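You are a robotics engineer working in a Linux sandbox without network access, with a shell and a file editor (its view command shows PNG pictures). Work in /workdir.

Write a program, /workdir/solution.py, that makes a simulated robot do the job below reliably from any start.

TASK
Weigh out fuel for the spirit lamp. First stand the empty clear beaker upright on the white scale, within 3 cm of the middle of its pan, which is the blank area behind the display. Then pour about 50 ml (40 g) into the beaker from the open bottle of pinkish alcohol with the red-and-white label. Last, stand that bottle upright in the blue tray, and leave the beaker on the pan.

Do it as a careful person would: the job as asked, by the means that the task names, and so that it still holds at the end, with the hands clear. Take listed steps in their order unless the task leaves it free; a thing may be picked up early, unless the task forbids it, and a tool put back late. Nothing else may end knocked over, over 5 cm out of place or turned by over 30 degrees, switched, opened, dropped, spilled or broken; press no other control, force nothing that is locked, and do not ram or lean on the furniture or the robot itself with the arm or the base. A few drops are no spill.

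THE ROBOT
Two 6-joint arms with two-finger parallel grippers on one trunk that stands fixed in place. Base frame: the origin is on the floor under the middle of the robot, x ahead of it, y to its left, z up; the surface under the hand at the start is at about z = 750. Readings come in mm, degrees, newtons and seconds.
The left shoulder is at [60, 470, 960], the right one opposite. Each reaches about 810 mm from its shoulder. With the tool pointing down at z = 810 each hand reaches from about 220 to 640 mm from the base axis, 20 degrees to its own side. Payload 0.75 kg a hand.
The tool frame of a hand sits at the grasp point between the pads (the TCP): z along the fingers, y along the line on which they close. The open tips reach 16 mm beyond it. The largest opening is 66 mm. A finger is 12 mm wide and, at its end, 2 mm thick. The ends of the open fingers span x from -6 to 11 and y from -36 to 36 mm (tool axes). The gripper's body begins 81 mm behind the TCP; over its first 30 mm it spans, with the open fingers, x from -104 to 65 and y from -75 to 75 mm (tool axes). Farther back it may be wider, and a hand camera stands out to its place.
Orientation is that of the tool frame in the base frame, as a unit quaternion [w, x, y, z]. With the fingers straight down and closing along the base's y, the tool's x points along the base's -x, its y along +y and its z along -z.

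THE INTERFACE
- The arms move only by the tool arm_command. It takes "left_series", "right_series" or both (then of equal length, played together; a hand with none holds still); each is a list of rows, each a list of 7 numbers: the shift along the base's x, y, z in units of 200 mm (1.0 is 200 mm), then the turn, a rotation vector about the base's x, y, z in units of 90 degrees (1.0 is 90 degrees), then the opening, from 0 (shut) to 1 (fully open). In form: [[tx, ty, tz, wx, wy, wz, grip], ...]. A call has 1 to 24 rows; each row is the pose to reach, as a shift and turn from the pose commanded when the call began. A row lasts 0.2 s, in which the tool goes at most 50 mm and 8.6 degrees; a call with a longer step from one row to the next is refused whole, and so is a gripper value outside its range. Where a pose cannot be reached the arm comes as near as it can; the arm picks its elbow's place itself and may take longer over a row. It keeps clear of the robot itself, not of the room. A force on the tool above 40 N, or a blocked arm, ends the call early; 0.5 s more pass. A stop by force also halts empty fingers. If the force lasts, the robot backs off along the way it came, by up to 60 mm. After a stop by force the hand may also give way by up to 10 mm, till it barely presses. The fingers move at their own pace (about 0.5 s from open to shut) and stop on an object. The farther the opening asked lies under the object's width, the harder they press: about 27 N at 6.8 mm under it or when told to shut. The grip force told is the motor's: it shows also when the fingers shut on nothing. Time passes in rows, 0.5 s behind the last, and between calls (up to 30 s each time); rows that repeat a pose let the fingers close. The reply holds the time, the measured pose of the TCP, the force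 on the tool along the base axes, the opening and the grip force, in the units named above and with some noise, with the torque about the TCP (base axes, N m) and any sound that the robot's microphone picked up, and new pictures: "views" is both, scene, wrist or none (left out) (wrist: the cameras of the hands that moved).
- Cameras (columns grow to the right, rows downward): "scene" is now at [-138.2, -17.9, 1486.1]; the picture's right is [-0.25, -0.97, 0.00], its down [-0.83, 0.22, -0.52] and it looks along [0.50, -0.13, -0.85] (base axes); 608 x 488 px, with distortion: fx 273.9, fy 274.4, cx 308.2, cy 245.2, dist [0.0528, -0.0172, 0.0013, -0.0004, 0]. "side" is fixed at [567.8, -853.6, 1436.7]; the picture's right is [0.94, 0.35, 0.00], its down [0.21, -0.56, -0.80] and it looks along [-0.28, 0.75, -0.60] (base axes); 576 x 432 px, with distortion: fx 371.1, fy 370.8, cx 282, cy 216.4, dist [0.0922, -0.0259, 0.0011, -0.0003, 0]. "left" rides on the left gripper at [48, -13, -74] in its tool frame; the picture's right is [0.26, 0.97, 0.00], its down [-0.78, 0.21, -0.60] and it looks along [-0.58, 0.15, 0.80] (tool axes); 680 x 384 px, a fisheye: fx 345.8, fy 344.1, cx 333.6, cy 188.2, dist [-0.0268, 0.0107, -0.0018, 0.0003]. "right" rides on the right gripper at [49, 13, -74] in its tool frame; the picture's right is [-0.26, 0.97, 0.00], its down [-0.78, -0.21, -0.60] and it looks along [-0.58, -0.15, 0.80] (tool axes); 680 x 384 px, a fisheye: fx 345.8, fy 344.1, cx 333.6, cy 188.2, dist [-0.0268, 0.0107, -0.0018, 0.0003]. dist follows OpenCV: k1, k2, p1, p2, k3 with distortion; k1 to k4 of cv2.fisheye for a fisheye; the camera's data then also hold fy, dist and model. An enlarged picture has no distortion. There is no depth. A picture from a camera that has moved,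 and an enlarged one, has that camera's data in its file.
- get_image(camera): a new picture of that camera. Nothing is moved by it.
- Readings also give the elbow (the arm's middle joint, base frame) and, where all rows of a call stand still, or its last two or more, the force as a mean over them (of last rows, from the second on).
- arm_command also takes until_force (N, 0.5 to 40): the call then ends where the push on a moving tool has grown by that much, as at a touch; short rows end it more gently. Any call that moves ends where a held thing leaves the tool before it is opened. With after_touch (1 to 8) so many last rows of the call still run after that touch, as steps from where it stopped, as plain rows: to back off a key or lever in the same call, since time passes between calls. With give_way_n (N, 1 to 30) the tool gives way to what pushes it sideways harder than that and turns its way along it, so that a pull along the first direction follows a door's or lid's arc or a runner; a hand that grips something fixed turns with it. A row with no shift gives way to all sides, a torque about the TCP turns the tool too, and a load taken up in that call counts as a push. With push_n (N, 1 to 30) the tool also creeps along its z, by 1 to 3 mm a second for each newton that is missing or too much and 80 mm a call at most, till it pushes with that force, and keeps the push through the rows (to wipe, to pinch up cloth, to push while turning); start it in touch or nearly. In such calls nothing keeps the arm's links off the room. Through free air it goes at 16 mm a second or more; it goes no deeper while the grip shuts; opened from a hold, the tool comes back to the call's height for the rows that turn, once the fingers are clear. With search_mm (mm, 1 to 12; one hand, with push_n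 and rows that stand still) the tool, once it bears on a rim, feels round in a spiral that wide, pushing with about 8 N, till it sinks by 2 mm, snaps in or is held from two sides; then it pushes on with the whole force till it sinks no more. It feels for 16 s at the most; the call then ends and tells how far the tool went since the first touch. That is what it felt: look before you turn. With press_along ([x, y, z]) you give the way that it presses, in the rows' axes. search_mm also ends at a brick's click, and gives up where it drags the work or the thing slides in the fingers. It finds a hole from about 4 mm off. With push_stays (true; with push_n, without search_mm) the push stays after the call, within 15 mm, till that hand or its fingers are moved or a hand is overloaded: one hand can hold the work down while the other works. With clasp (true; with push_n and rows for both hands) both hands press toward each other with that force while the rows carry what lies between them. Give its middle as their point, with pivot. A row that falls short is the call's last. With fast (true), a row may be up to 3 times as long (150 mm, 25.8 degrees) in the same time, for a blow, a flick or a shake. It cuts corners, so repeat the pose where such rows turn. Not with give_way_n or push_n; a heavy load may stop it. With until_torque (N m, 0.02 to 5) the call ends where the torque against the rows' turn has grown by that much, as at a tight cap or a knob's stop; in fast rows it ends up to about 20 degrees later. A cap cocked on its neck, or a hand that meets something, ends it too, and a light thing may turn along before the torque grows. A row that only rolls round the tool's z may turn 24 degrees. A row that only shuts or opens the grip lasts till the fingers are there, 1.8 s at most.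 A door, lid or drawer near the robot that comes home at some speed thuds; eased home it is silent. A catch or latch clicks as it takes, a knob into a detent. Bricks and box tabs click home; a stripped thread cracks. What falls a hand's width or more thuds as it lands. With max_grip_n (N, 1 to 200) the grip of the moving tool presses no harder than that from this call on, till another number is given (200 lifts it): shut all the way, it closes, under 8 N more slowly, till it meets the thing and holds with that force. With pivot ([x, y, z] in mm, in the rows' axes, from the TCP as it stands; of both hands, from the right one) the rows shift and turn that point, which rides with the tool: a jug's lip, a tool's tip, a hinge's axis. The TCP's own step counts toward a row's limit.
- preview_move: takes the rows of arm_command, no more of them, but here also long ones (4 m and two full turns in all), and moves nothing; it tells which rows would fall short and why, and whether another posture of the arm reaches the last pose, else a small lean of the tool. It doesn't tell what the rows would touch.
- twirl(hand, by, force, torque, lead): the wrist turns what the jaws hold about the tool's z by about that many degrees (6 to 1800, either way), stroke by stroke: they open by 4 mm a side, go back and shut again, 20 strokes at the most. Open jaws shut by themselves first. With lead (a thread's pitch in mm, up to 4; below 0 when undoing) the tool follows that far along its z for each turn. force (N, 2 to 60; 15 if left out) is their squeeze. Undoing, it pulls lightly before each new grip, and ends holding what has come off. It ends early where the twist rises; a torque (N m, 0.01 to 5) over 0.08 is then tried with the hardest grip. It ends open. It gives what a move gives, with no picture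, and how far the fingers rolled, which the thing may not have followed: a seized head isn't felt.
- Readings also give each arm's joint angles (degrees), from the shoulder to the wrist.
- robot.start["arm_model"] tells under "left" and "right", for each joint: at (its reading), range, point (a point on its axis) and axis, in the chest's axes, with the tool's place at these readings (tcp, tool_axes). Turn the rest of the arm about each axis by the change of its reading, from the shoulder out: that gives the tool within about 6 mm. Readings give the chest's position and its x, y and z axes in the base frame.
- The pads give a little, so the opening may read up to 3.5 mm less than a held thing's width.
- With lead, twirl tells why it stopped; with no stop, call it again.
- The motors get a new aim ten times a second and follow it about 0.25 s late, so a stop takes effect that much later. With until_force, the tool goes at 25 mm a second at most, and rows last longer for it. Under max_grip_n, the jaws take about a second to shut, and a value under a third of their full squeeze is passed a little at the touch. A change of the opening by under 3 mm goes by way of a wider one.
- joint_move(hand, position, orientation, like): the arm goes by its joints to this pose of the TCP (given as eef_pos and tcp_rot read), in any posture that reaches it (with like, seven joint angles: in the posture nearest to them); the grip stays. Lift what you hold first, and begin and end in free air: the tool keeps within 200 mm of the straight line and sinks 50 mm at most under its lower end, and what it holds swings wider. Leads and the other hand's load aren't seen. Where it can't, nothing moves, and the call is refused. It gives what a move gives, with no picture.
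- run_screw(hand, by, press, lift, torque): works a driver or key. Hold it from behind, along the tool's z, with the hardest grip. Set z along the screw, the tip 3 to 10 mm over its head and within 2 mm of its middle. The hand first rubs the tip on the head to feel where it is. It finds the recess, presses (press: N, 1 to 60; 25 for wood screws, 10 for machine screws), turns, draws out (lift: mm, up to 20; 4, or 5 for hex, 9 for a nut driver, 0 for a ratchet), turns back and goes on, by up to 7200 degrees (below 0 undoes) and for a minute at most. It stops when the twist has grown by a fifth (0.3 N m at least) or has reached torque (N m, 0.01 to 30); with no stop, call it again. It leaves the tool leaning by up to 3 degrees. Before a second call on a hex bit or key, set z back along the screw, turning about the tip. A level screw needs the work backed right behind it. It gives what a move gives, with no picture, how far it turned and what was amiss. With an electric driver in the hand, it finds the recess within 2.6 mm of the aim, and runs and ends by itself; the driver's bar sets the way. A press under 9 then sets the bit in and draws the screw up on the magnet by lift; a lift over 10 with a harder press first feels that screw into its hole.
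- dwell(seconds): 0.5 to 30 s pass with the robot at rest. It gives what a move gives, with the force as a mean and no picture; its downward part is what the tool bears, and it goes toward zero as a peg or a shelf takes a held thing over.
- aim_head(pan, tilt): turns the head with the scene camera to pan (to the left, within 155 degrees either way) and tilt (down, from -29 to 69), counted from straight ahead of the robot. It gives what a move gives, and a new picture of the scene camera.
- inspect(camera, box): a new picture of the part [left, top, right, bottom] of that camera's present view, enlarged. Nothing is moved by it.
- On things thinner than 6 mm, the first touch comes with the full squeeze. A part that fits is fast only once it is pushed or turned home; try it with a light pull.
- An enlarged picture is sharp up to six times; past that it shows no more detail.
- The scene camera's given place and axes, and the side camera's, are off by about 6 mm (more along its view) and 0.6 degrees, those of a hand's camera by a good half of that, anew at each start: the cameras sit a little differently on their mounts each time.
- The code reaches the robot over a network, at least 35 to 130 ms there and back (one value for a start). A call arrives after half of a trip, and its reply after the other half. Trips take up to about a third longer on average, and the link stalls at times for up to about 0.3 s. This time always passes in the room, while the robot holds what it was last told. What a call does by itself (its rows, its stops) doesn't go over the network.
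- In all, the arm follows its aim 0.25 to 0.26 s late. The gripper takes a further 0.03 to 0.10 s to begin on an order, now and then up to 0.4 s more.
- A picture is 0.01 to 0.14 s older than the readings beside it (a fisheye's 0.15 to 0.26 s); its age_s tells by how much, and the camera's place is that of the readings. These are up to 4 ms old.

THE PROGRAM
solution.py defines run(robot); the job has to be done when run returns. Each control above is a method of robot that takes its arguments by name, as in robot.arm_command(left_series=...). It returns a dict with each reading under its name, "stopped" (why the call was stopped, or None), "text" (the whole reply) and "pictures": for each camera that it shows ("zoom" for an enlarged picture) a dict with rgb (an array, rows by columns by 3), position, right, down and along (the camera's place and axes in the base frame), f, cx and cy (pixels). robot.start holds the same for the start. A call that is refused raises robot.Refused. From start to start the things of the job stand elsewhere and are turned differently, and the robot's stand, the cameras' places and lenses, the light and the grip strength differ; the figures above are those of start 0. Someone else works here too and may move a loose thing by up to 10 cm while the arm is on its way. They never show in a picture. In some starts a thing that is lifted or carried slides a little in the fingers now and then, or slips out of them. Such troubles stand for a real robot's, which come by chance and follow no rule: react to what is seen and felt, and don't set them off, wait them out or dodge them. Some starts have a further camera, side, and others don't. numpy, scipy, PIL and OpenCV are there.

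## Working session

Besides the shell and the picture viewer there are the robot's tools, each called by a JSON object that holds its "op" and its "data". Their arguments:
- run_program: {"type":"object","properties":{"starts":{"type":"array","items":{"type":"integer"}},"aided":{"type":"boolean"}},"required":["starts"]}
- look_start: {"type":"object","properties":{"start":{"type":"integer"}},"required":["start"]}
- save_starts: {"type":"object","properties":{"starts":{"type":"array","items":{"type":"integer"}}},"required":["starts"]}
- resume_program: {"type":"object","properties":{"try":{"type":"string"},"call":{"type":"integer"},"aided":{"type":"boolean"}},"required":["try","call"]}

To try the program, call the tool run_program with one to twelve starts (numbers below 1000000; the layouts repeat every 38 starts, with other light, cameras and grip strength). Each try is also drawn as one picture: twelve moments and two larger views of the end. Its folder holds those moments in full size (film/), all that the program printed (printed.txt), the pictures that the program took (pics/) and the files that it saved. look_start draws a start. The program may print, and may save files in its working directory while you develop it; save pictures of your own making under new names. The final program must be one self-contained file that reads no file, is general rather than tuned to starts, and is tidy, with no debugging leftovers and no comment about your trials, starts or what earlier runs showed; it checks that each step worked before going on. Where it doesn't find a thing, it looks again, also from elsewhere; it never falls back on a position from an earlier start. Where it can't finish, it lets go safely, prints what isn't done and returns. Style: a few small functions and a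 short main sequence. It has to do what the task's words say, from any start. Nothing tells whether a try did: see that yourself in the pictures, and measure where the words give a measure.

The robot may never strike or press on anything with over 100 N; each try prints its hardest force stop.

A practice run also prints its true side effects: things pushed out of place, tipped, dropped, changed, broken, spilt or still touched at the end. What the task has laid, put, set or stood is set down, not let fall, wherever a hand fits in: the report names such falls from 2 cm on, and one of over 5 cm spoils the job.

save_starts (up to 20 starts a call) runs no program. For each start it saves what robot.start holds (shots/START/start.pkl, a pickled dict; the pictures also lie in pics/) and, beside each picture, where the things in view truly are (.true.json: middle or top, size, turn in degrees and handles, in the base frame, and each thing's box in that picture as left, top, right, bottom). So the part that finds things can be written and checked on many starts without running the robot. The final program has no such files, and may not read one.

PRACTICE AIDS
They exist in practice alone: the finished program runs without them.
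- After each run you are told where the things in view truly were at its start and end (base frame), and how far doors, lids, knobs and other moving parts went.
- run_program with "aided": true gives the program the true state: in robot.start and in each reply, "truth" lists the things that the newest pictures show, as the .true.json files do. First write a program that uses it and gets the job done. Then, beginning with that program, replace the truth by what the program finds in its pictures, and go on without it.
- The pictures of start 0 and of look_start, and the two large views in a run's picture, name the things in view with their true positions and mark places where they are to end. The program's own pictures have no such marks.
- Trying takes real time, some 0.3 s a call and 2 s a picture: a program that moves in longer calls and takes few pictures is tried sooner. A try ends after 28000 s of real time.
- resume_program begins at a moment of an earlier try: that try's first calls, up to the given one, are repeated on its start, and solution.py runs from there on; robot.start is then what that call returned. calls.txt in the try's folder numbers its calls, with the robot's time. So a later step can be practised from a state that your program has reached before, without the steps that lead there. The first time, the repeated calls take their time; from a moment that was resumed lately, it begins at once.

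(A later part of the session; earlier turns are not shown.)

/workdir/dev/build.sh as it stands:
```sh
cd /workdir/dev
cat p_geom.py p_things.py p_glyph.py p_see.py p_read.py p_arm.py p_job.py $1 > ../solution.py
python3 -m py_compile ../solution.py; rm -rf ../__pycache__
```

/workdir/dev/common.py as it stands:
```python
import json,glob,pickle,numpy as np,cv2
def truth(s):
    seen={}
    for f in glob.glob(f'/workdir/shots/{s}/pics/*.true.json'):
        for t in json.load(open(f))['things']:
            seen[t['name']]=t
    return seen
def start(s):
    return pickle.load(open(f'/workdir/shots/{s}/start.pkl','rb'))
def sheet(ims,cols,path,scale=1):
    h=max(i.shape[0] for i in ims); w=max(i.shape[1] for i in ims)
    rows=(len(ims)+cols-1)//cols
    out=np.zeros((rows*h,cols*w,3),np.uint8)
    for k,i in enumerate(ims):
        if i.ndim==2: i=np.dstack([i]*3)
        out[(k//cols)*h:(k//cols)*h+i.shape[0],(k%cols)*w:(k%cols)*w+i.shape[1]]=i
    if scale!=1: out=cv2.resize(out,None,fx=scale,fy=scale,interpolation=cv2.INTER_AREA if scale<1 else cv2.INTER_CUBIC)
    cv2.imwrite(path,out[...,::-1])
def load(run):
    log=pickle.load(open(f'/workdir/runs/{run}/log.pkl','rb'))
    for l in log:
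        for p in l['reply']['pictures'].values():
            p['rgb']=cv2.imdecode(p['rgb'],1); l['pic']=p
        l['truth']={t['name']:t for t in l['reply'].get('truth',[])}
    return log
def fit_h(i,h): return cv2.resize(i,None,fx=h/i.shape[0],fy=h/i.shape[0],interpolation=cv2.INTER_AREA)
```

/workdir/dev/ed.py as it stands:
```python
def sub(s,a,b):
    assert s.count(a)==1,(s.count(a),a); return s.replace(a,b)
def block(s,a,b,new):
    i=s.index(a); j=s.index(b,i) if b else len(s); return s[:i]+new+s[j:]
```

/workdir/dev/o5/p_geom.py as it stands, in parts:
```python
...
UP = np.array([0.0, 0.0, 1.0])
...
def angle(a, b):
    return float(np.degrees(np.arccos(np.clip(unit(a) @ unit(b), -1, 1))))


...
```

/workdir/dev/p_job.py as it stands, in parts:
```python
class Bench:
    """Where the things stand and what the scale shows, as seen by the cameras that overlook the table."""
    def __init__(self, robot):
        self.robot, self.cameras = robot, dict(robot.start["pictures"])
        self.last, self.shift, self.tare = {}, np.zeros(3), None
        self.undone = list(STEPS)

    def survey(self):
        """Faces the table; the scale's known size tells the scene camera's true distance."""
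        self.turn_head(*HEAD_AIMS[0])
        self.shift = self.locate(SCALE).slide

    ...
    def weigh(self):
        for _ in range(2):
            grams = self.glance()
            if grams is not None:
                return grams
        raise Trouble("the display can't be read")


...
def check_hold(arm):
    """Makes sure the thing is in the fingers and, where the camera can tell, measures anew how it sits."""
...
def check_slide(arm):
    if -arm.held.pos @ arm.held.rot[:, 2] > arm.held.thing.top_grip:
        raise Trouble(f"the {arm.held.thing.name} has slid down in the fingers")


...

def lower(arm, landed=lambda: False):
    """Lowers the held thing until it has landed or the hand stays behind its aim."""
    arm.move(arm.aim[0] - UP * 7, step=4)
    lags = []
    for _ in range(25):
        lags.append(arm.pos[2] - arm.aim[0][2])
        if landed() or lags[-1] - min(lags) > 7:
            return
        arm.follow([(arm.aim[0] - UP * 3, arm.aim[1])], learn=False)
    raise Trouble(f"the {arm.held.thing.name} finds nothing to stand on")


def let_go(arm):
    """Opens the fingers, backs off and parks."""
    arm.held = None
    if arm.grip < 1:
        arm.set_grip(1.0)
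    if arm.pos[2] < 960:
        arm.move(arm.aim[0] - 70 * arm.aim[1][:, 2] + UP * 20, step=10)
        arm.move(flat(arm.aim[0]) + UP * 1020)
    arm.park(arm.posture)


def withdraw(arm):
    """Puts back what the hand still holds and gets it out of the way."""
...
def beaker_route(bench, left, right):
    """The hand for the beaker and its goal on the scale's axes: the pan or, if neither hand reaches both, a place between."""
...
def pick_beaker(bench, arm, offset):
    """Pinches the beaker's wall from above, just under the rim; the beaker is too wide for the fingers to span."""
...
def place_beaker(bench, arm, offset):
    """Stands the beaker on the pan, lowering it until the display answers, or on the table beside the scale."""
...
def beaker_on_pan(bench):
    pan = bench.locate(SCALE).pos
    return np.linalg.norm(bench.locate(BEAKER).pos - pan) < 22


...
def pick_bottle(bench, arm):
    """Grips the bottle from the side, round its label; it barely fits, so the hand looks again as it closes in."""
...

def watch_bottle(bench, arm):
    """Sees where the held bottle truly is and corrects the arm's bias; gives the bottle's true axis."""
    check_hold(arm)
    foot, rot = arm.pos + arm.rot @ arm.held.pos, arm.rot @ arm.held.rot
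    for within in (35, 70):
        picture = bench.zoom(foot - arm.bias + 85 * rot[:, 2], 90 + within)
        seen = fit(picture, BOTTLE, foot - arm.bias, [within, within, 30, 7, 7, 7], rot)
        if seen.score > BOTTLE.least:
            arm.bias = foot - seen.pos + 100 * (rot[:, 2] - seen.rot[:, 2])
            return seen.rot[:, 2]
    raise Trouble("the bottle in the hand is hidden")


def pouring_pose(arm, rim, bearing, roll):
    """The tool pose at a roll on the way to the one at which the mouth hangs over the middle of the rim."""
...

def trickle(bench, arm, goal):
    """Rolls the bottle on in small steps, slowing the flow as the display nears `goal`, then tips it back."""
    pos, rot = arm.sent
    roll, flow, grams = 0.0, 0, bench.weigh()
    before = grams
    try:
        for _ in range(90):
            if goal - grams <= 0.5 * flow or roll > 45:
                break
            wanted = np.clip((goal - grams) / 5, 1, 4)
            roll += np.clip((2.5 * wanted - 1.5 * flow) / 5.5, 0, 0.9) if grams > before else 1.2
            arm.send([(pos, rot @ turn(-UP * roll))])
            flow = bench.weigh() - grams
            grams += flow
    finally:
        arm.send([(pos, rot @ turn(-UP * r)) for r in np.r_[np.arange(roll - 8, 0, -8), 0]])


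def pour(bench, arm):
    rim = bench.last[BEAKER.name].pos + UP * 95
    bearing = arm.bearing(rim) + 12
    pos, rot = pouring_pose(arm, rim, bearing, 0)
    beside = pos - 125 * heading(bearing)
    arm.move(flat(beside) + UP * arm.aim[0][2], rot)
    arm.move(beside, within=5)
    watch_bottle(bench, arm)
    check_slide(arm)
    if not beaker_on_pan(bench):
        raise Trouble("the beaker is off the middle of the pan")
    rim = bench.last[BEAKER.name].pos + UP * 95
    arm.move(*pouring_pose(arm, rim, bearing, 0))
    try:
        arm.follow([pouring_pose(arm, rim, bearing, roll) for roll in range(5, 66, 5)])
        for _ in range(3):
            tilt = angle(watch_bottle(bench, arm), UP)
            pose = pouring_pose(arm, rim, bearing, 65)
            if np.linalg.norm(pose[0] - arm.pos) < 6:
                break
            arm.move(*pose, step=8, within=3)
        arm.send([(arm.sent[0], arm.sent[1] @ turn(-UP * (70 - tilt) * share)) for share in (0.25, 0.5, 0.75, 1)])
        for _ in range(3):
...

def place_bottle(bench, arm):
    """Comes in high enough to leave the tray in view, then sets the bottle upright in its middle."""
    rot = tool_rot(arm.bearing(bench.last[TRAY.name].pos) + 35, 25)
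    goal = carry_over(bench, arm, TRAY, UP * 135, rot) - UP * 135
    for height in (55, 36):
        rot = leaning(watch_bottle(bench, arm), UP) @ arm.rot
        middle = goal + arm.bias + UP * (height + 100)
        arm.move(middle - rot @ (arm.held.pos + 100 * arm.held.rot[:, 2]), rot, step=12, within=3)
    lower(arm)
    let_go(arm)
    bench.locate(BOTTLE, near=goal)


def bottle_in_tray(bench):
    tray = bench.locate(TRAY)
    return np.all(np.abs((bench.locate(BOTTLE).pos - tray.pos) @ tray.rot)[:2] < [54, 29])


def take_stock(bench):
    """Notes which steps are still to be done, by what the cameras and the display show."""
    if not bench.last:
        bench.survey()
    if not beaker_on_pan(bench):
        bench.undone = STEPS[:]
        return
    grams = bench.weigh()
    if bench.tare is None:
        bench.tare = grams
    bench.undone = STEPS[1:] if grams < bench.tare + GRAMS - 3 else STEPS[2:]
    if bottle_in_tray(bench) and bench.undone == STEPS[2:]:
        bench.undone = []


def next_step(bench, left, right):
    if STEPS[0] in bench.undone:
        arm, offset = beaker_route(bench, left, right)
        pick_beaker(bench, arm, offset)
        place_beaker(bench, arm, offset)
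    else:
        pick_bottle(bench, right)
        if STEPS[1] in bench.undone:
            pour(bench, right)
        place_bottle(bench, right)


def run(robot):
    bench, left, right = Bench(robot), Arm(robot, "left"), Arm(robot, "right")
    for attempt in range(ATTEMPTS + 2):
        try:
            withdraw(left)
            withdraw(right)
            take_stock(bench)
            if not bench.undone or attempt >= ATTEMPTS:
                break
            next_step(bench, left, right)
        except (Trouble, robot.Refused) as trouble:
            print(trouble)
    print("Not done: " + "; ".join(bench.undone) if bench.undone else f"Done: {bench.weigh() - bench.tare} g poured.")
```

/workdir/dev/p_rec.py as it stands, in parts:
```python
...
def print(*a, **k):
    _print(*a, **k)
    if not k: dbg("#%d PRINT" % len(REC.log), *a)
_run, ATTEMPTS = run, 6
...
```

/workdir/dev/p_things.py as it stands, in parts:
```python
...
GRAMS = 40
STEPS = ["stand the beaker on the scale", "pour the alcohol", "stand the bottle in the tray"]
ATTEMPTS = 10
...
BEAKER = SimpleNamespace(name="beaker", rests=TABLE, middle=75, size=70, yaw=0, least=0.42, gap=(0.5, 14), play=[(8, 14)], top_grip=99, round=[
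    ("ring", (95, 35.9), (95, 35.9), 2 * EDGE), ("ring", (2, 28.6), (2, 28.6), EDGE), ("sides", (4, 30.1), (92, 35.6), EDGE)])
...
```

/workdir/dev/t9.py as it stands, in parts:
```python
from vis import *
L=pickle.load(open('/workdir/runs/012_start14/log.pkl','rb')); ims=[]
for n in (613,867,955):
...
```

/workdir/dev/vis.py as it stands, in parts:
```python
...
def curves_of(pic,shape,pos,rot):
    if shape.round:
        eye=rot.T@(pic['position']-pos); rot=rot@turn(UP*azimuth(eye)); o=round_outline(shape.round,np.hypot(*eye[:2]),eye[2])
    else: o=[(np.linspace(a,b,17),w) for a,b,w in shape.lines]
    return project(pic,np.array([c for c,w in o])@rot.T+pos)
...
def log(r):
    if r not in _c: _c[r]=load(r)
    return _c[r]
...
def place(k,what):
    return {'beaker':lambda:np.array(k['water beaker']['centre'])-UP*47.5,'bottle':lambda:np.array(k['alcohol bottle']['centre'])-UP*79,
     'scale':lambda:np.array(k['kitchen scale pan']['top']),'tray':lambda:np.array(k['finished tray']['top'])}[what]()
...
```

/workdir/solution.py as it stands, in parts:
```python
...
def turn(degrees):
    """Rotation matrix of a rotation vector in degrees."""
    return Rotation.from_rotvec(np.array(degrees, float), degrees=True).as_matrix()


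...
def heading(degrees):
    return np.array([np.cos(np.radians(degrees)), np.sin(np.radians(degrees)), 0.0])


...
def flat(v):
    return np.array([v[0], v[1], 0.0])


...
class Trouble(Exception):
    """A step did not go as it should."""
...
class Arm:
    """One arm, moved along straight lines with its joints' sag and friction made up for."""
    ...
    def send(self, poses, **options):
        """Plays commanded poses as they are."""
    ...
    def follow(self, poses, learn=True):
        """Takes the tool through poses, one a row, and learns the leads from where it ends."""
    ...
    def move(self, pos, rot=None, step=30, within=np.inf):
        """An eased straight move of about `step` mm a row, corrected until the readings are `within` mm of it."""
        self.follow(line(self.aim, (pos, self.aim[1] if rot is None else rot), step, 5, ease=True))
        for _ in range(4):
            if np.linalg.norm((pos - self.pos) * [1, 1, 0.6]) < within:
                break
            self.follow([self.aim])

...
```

```bash
cd /workdir/dev; cat > t11.py <<'E'
from vis import *
import glob
np.set_printoptions(precision=0)
for d in sorted(glob.glob('/workdir/runs/01[123]_start*')):
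    r=d.split('/')[-1]
    L=pickle.load(open(d+'/log.pkl','rb'))
    k={};out=[];be=None
    for l in L:
        k.update({t['name']:t for t in l['reply'].get('truth',[])})
        f=l.get('fit')
        if f and f['thing']=='beaker' and 'spot' in l['tag'] and f['score']>.42 and l['tag'].startswith('pour'):
            ray=f['pos']-f['position']; p=f['pos']+ray*(768-f['pos'][2])/ray[2]; out.append('bk%s'%(p-place(k,'beaker'))[:2])
        if f and l['tag'].endswith('watch_bottle') and angle(f['frame'][:,2],UP)<20 and len(out)<4:
            c=np.array(k['alcohol bottle']['centre'])
            out.append('%s %.2f guess%s seen%s'%(l['tag'][:2],f['score'],f['place']+79*f['frame'][:,2]-c,f['pos']+79*f['rot'][:,2]-c))
    print(r[:3]+r[9:],' | '.join(out[:4]).replace('.]',']').replace('. ',' ').replace('  ',' ').replace('[ ','['))
E
python3 t11.py
```

```text
0111 po 0.62 guess[22 13 3] seen[22 8 -6] | bk[14 10] | pl 0.56 guess[12 7 2] seen[27 7 -6] | pl 0.56 guess[28 8 -6] seen[27 7 -6]
01111 
01112 po 0.64 guess[4 5 4] seen[8 4 -3] | bk[2 6] | pl 0.64 guess[-1 2 1] seen[9 4 -3] | pl 0.64 guess[9 5 -2] seen[9 5 -2]
0112 po 0.60 guess[2 7 3] seen[9 -1 -5] | bk[5 3] | pl 0.66 guess[5 -13 -12] seen[11 -1 -5] | pl 0.62 guess[10 -1 -3] seen[10 0 -4]
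0114 po 0.61 guess[13 1 -9] seen[10 -1 -2] | bk[6 -0] | pl 0.60 guess[8 4 10] seen[9 -2 -1] | pl 0.62 guess[10 -2 0] seen[10 -2 -2]
0116 po 0.62 guess[16 -7 -6] seen[6 -0 -1] | bk[1 -1] | pl 0.68 guess[20  8 -15] seen[8 1 1] | pl 0.59 guess[8 -1 2] seen[9 1 -0]
0117 
0119 po 0.59 guess[6 8 -3] seen[6 9 -3] | bk[1 12] | pl 0.59 guess[-1 15 6] seen[6 9 -3] | pl 0.58 guess[7 8 -3] seen[5 10 -3]
01211 po 0.60 guess[-0 -2 -9] seen[7 0 -2] | bk[2 2] | pl 0.51 guess[8 6 3] seen[9 -3 -5] | pl 0.49 guess[12 -4 -3] seen[9 -3 -4]
01214 po 0.55 guess[1 -2 0] seen[0 -3 -1] | bk[-5 -4] | pl 0.63 guess[1 -1 -5] seen[2 -3 -2] | pl 0.61 guess[2 -4 -3] seen[1 -3 -2]
01215 po 0.62 guess[19 -2 -3] seen[17 1 -0] | bk[15 2] | pl 0.69 guess[16 5 3] seen[14 -2 3] | pl 0.66 guess[14 -4 4] seen[16 -3 2]
0125 po 0.55 guess[5 5 -2] seen[7 1 -4] | bk[2 3] | pl 0.57 guess[4 3 -3] seen[5 1 -4] | pl 0.55 guess[5 -2 -5] seen[5 -0 -6]
0127 po 0.62 guess[6 -5 2] seen[-5 -6 0] | bk[-5 -4] | pl 0.53 guess[7 -7 -13] seen[-2 -9 -3] | pl 0.57 guess[-4 -10 -3] seen[-3 -9 -4]
0129 po 0.60 guess[6 8 -3] seen[6 9 -2] | bk[1 12] | pl 0.57 guess[-10 18 12] seen[5 10 -3] | pl 0.59 guess[6 8 -2] seen[4 10 -1]
0130 po 0.59 guess[-5 -11 -6] seen[4 -6 -1] | bk[0 -6] | pl 0.48 guess[6 -3 -2] seen[5 -9 -1] | pl 0.50 guess[7 -9 2] seen[4 -9 -1]
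01310 po 0.62 guess[-0 -11  2] seen[3 -10 -1] | bk[0 -8] | pl 0.49 guess[35 -15 -30] seen[2 -12 -1] | pl 0.52 guess[-0 -12 -3] seen[2 -12 -3]
01313 po 0.56 guess[-6 -9 -0] seen[2 -8 1] | bk[1 -7] | pl 0.59 guess[-7 -7 5] seen[4 -10 -1] | pl 0.54 guess[5 -9 -0] seen[3 -9 -1]
01314 po 0.59 guess[2 -3 -0] seen[-0 -2 -1] | bk[-5 -3] | pl 0.63 guess[1 -2 -3] seen[3 -3 -2] | pl 0.60 guess[3 -4 -3] seen[1 -3 -2]
01315 po 0.62 guess[18 -1 -4] seen[17 1 0] | bk[16 2] | pl 0.66 guess[17 4 4] seen[15 -2 2] | pl 0.65 guess[15 -3 4] seen[16 -3 2]
01316 po 0.60 guess[5 4 2] seen[19 2 -5] | bk[13 4] | pl 0.58 guess[14 2 2] seen[21 0 -6] | pl 0.57 guess[24 -1 -6] seen[21 1 -6]
01317 po 0.62 guess[9 -5 7] seen[6 -7 -1] | bk[2 -8] | pl 0.68 guess[6 -9 -3] seen[5 -8 1] | pl 0.64 guess[6 -10 -0] seen[6 -10  1]
01318 po 0.59 guess[-11 -4 -2] seen[-2 -7 -4] | bk[-6 -4] | pl 0.68 guess[29 -4 -33] seen[-4 -9 -4] | pl 0.60 guess[-4 -9 -4] seen[-3 -8 -5]
01319 po 0.62 guess[4 -2 9] seen[9 -6 -3] | bk[4 -5] | pl 0.66 guess[1 -7 3] seen[8 -6 -1] | pl 0.67 guess[9 -8 -4] seen[9 -7 -3]
0132 po 0.64 guess[5 6 4] seen[10 -0 -4] | bk[6 4] | pl 0.63 guess[2 2 6] seen[10 -1 -4] | pl 0.59 guess[11 -2 -3] seen[9 1 -2]
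0133 po 0.58 guess[-12 -11 -9] seen[-3 -5 -1] | bk[-6 -5] | pl 0.60 guess[-5 -4 5] seen[-3 -7 -1] | pl 0.60 guess[-1 -7 3] seen[-3 -7 -1]
0138 po 0.55 guess[-8 -3 -5] seen[2 -1 -1] | bk[-3 0] | pl 0.63 guess[0 1 -4] seen[3 -1 -1] | pl 0.55 guess[4 -1 0] seen[1 -1 -1]
```

```bash
cd /workdir/dev; cp p_job.py o5/p_job_013.py 2>/dev/null || cp p_job.py /tmp/p_job_013.py; python3 - <<'E'
from ed import *
s=open('p_job.py').read()
s=block(s,'def lower(','def let_go(','''def lower(arm, landed=lambda: False):
    """Lowers the held thing until it has landed, or the hand has stopped sinking and stays behind its aim."""
    arm.move(arm.aim[0] - UP * 7, step=4)
    heights = []
    for _ in range(25):
        heights.append(arm.pos[2])
        lag = arm.pos[2] - arm.aim[0][2]
        if landed() or lag > 15 or (lag > 6 and len(heights) > 3 and np.ptp(heights[-4:]) < 3):
            return
        arm.follow([(arm.aim[0] - UP * 3, arm.aim[1])], learn=False)
    raise Trouble(f"the {arm.held.thing.name} finds nothing to stand on")


''')
s=sub(s,'''    """Sees where the held bottle truly is and corrects the arm's bias; gives the bottle's true axis."""''','''    """Sees where the bottle, held upright, truly is and corrects the arm's bias; gives the bottle's true axis."""''')
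s=sub(s,'[within, within, 30, 7, 7, 7]','[within, within, 20, 7, 7, 7]')
s=block(s,'def trickle(','def place_bottle(','''def trickle(bench, arm, goal):
    """Rolls the bottle on in small steps, slowing the flow as the display nears `goal`, then tips it back."""
    pos, rot = arm.sent
    roll, limit, flow, grams = 0.0, 26.0, 0, bench.weigh()
    before = grams
    try:
        while goal - grams > 0.5 * flow:
            if roll > limit:
                bench.dry_pours += 1
                raise Trouble("the display doesn't follow the pouring")
            wanted = np.clip((goal - grams) / 5, 1, 4)
            roll += np.clip((2.5 * wanted - 1.5 * flow) / 5.5, 0, 0.9) if grams > before else 1.2
            arm.send([(pos, rot @ turn(-UP * roll))])
            flow = bench.weigh() - grams
            grams += flow
            limit = roll + 3 if flow > 0 else limit
    finally:
        arm.send([(pos, rot @ turn(-UP * r)) for r in np.r_[np.arange(roll - 8, 0, -8), 0]])


def pour(bench, arm):
    """Brings the bottle beside the beaker, takes aim, and tips it over the rim until the display shows enough."""
    rim = bench.last[BEAKER.name].pos + UP * 95
    bearing = arm.bearing(rim) + 12
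    pos, rot = pouring_pose(arm, rim, bearing, 0)
    beside = pos - 125 * heading(bearing)
    arm.move(flat(beside) + UP * arm.aim[0][2], rot)
    arm.move(beside, within=5)
    watch_bottle(bench, arm)
    check_slide(arm)
    if not beaker_on_pan(bench):
        raise Trouble("the beaker is off the middle of the pan")
    rim = bench.last[BEAKER.name].pos + UP * 95
    arm.move(*pouring_pose(arm, rim, bearing, 0))
    try:
        arm.follow([pouring_pose(arm, rim, bearing, roll) for roll in range(5, 66, 5)])
        check_hold(arm)
        arm.move(*pouring_pose(arm, rim, bearing, 65), step=8, within=4)
        short = 70 - angle(arm.rot @ arm.held.rot[:, 2], UP)
        arm.send([(arm.sent[0], arm.sent[1] @ turn(-UP * short * share)) for share in (0.25, 0.5, 0.75, 1)])
        for _ in range(3):
            if bench.weigh() < bench.tare + GRAMS - 2:
                trickle(bench, arm, bench.tare + GRAMS)
                arm.robot.dwell(seconds=1)
    finally:
        arm.follow([pouring_pose(arm, rim, bearing, roll) for roll in range(70, -1, -5)])
        arm.move(arm.aim[0] - 125 * heading(bearing))


''')
s=block(s,'def take_stock(',None,'''def take_stock(bench):
    """Notes which steps are still to be done, by what the cameras and the display show; gives those worth trying."""
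    if not bench.last:
        bench.survey()
    if not beaker_on_pan(bench):
        bench.undone = [STAND, POUR, STOW]
        return bench.undone
    grams = bench.weigh()
    bench.tare = grams if bench.tare is None else bench.tare
    bench.poured = grams - bench.tare
    bench.undone = [POUR] * (bench.poured < GRAMS - 3) + [STOW]
    if bottle_in_tray(bench):
        bench.undone.remove(STOW)
    return [step for step in bench.undone if step != POUR or bench.dry_pours < 2]


def next_step(bench, left, right, steps):
    if STAND in steps:
        arm, offset = beaker_route(bench, left, right)
        pick_beaker(bench, arm, offset)
        place_beaker(bench, arm, offset)
    else:
        pick_bottle(bench, right)
        if POUR in steps:
            pour(bench, right)
        place_bottle(bench, right)


def run(robot):
    bench, left, right = Bench(robot), Arm(robot, "left"), Arm(robot, "right")
    for attempt in range(ATTEMPTS + 2):
        try:
            withdraw(left)
            withdraw(right)
            steps = take_stock(bench)
            if not steps or attempt >= ATTEMPTS:
                break
            next_step(bench, left, right, steps)
        except (Trouble, robot.Refused) as trouble:
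            print(trouble)
    print("Not done: " + "; ".join(bench.undone) if bench.undone else f"Done: {bench.poured} g poured.")
''')
s=sub(s,'''        self.last, self.shift, self.tare = {}, np.zeros(3), None
        self.undone = list(STEPS)
''','''        self.last, self.shift = {}, np.zeros(3)
        self.tare, self.poured, self.dry_pours = None, 0, 0
        self.undone = [STAND, POUR, STOW]
''')
open('p_job.py','w').write(s)
t=open('p_things.py').read()
t=sub(t,'STEPS = ["stand the beaker on the scale", "pour the alcohol", "stand the bottle in the tray"]','STAND, POUR, STOW = "stand the beaker on the scale", "pour the alcohol", "stand the bottle in the tray"')
open('p_things.py','w').write(t)
E
sh build.sh p_rec.py; grep -n STEPS ../solution.py
```

```text
(no output)
```

```bash
cd /workdir/dev; python3 - <<'E'
from ed import *
s=open('p_job.py').read()
s=sub(s,'''            flow = bench.weigh() - grams
            grams += flow
            limit = roll + 3 if flow > 0 else limit
''','''            flow = max(bench.weigh() - grams, 0)
            grams += flow
            if flow and grams > before + 1:
                limit = roll + 3
''')
open('p_job.py','w').write(s)
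E
sh build.sh p_rec.py
```

```text
(no output)
```

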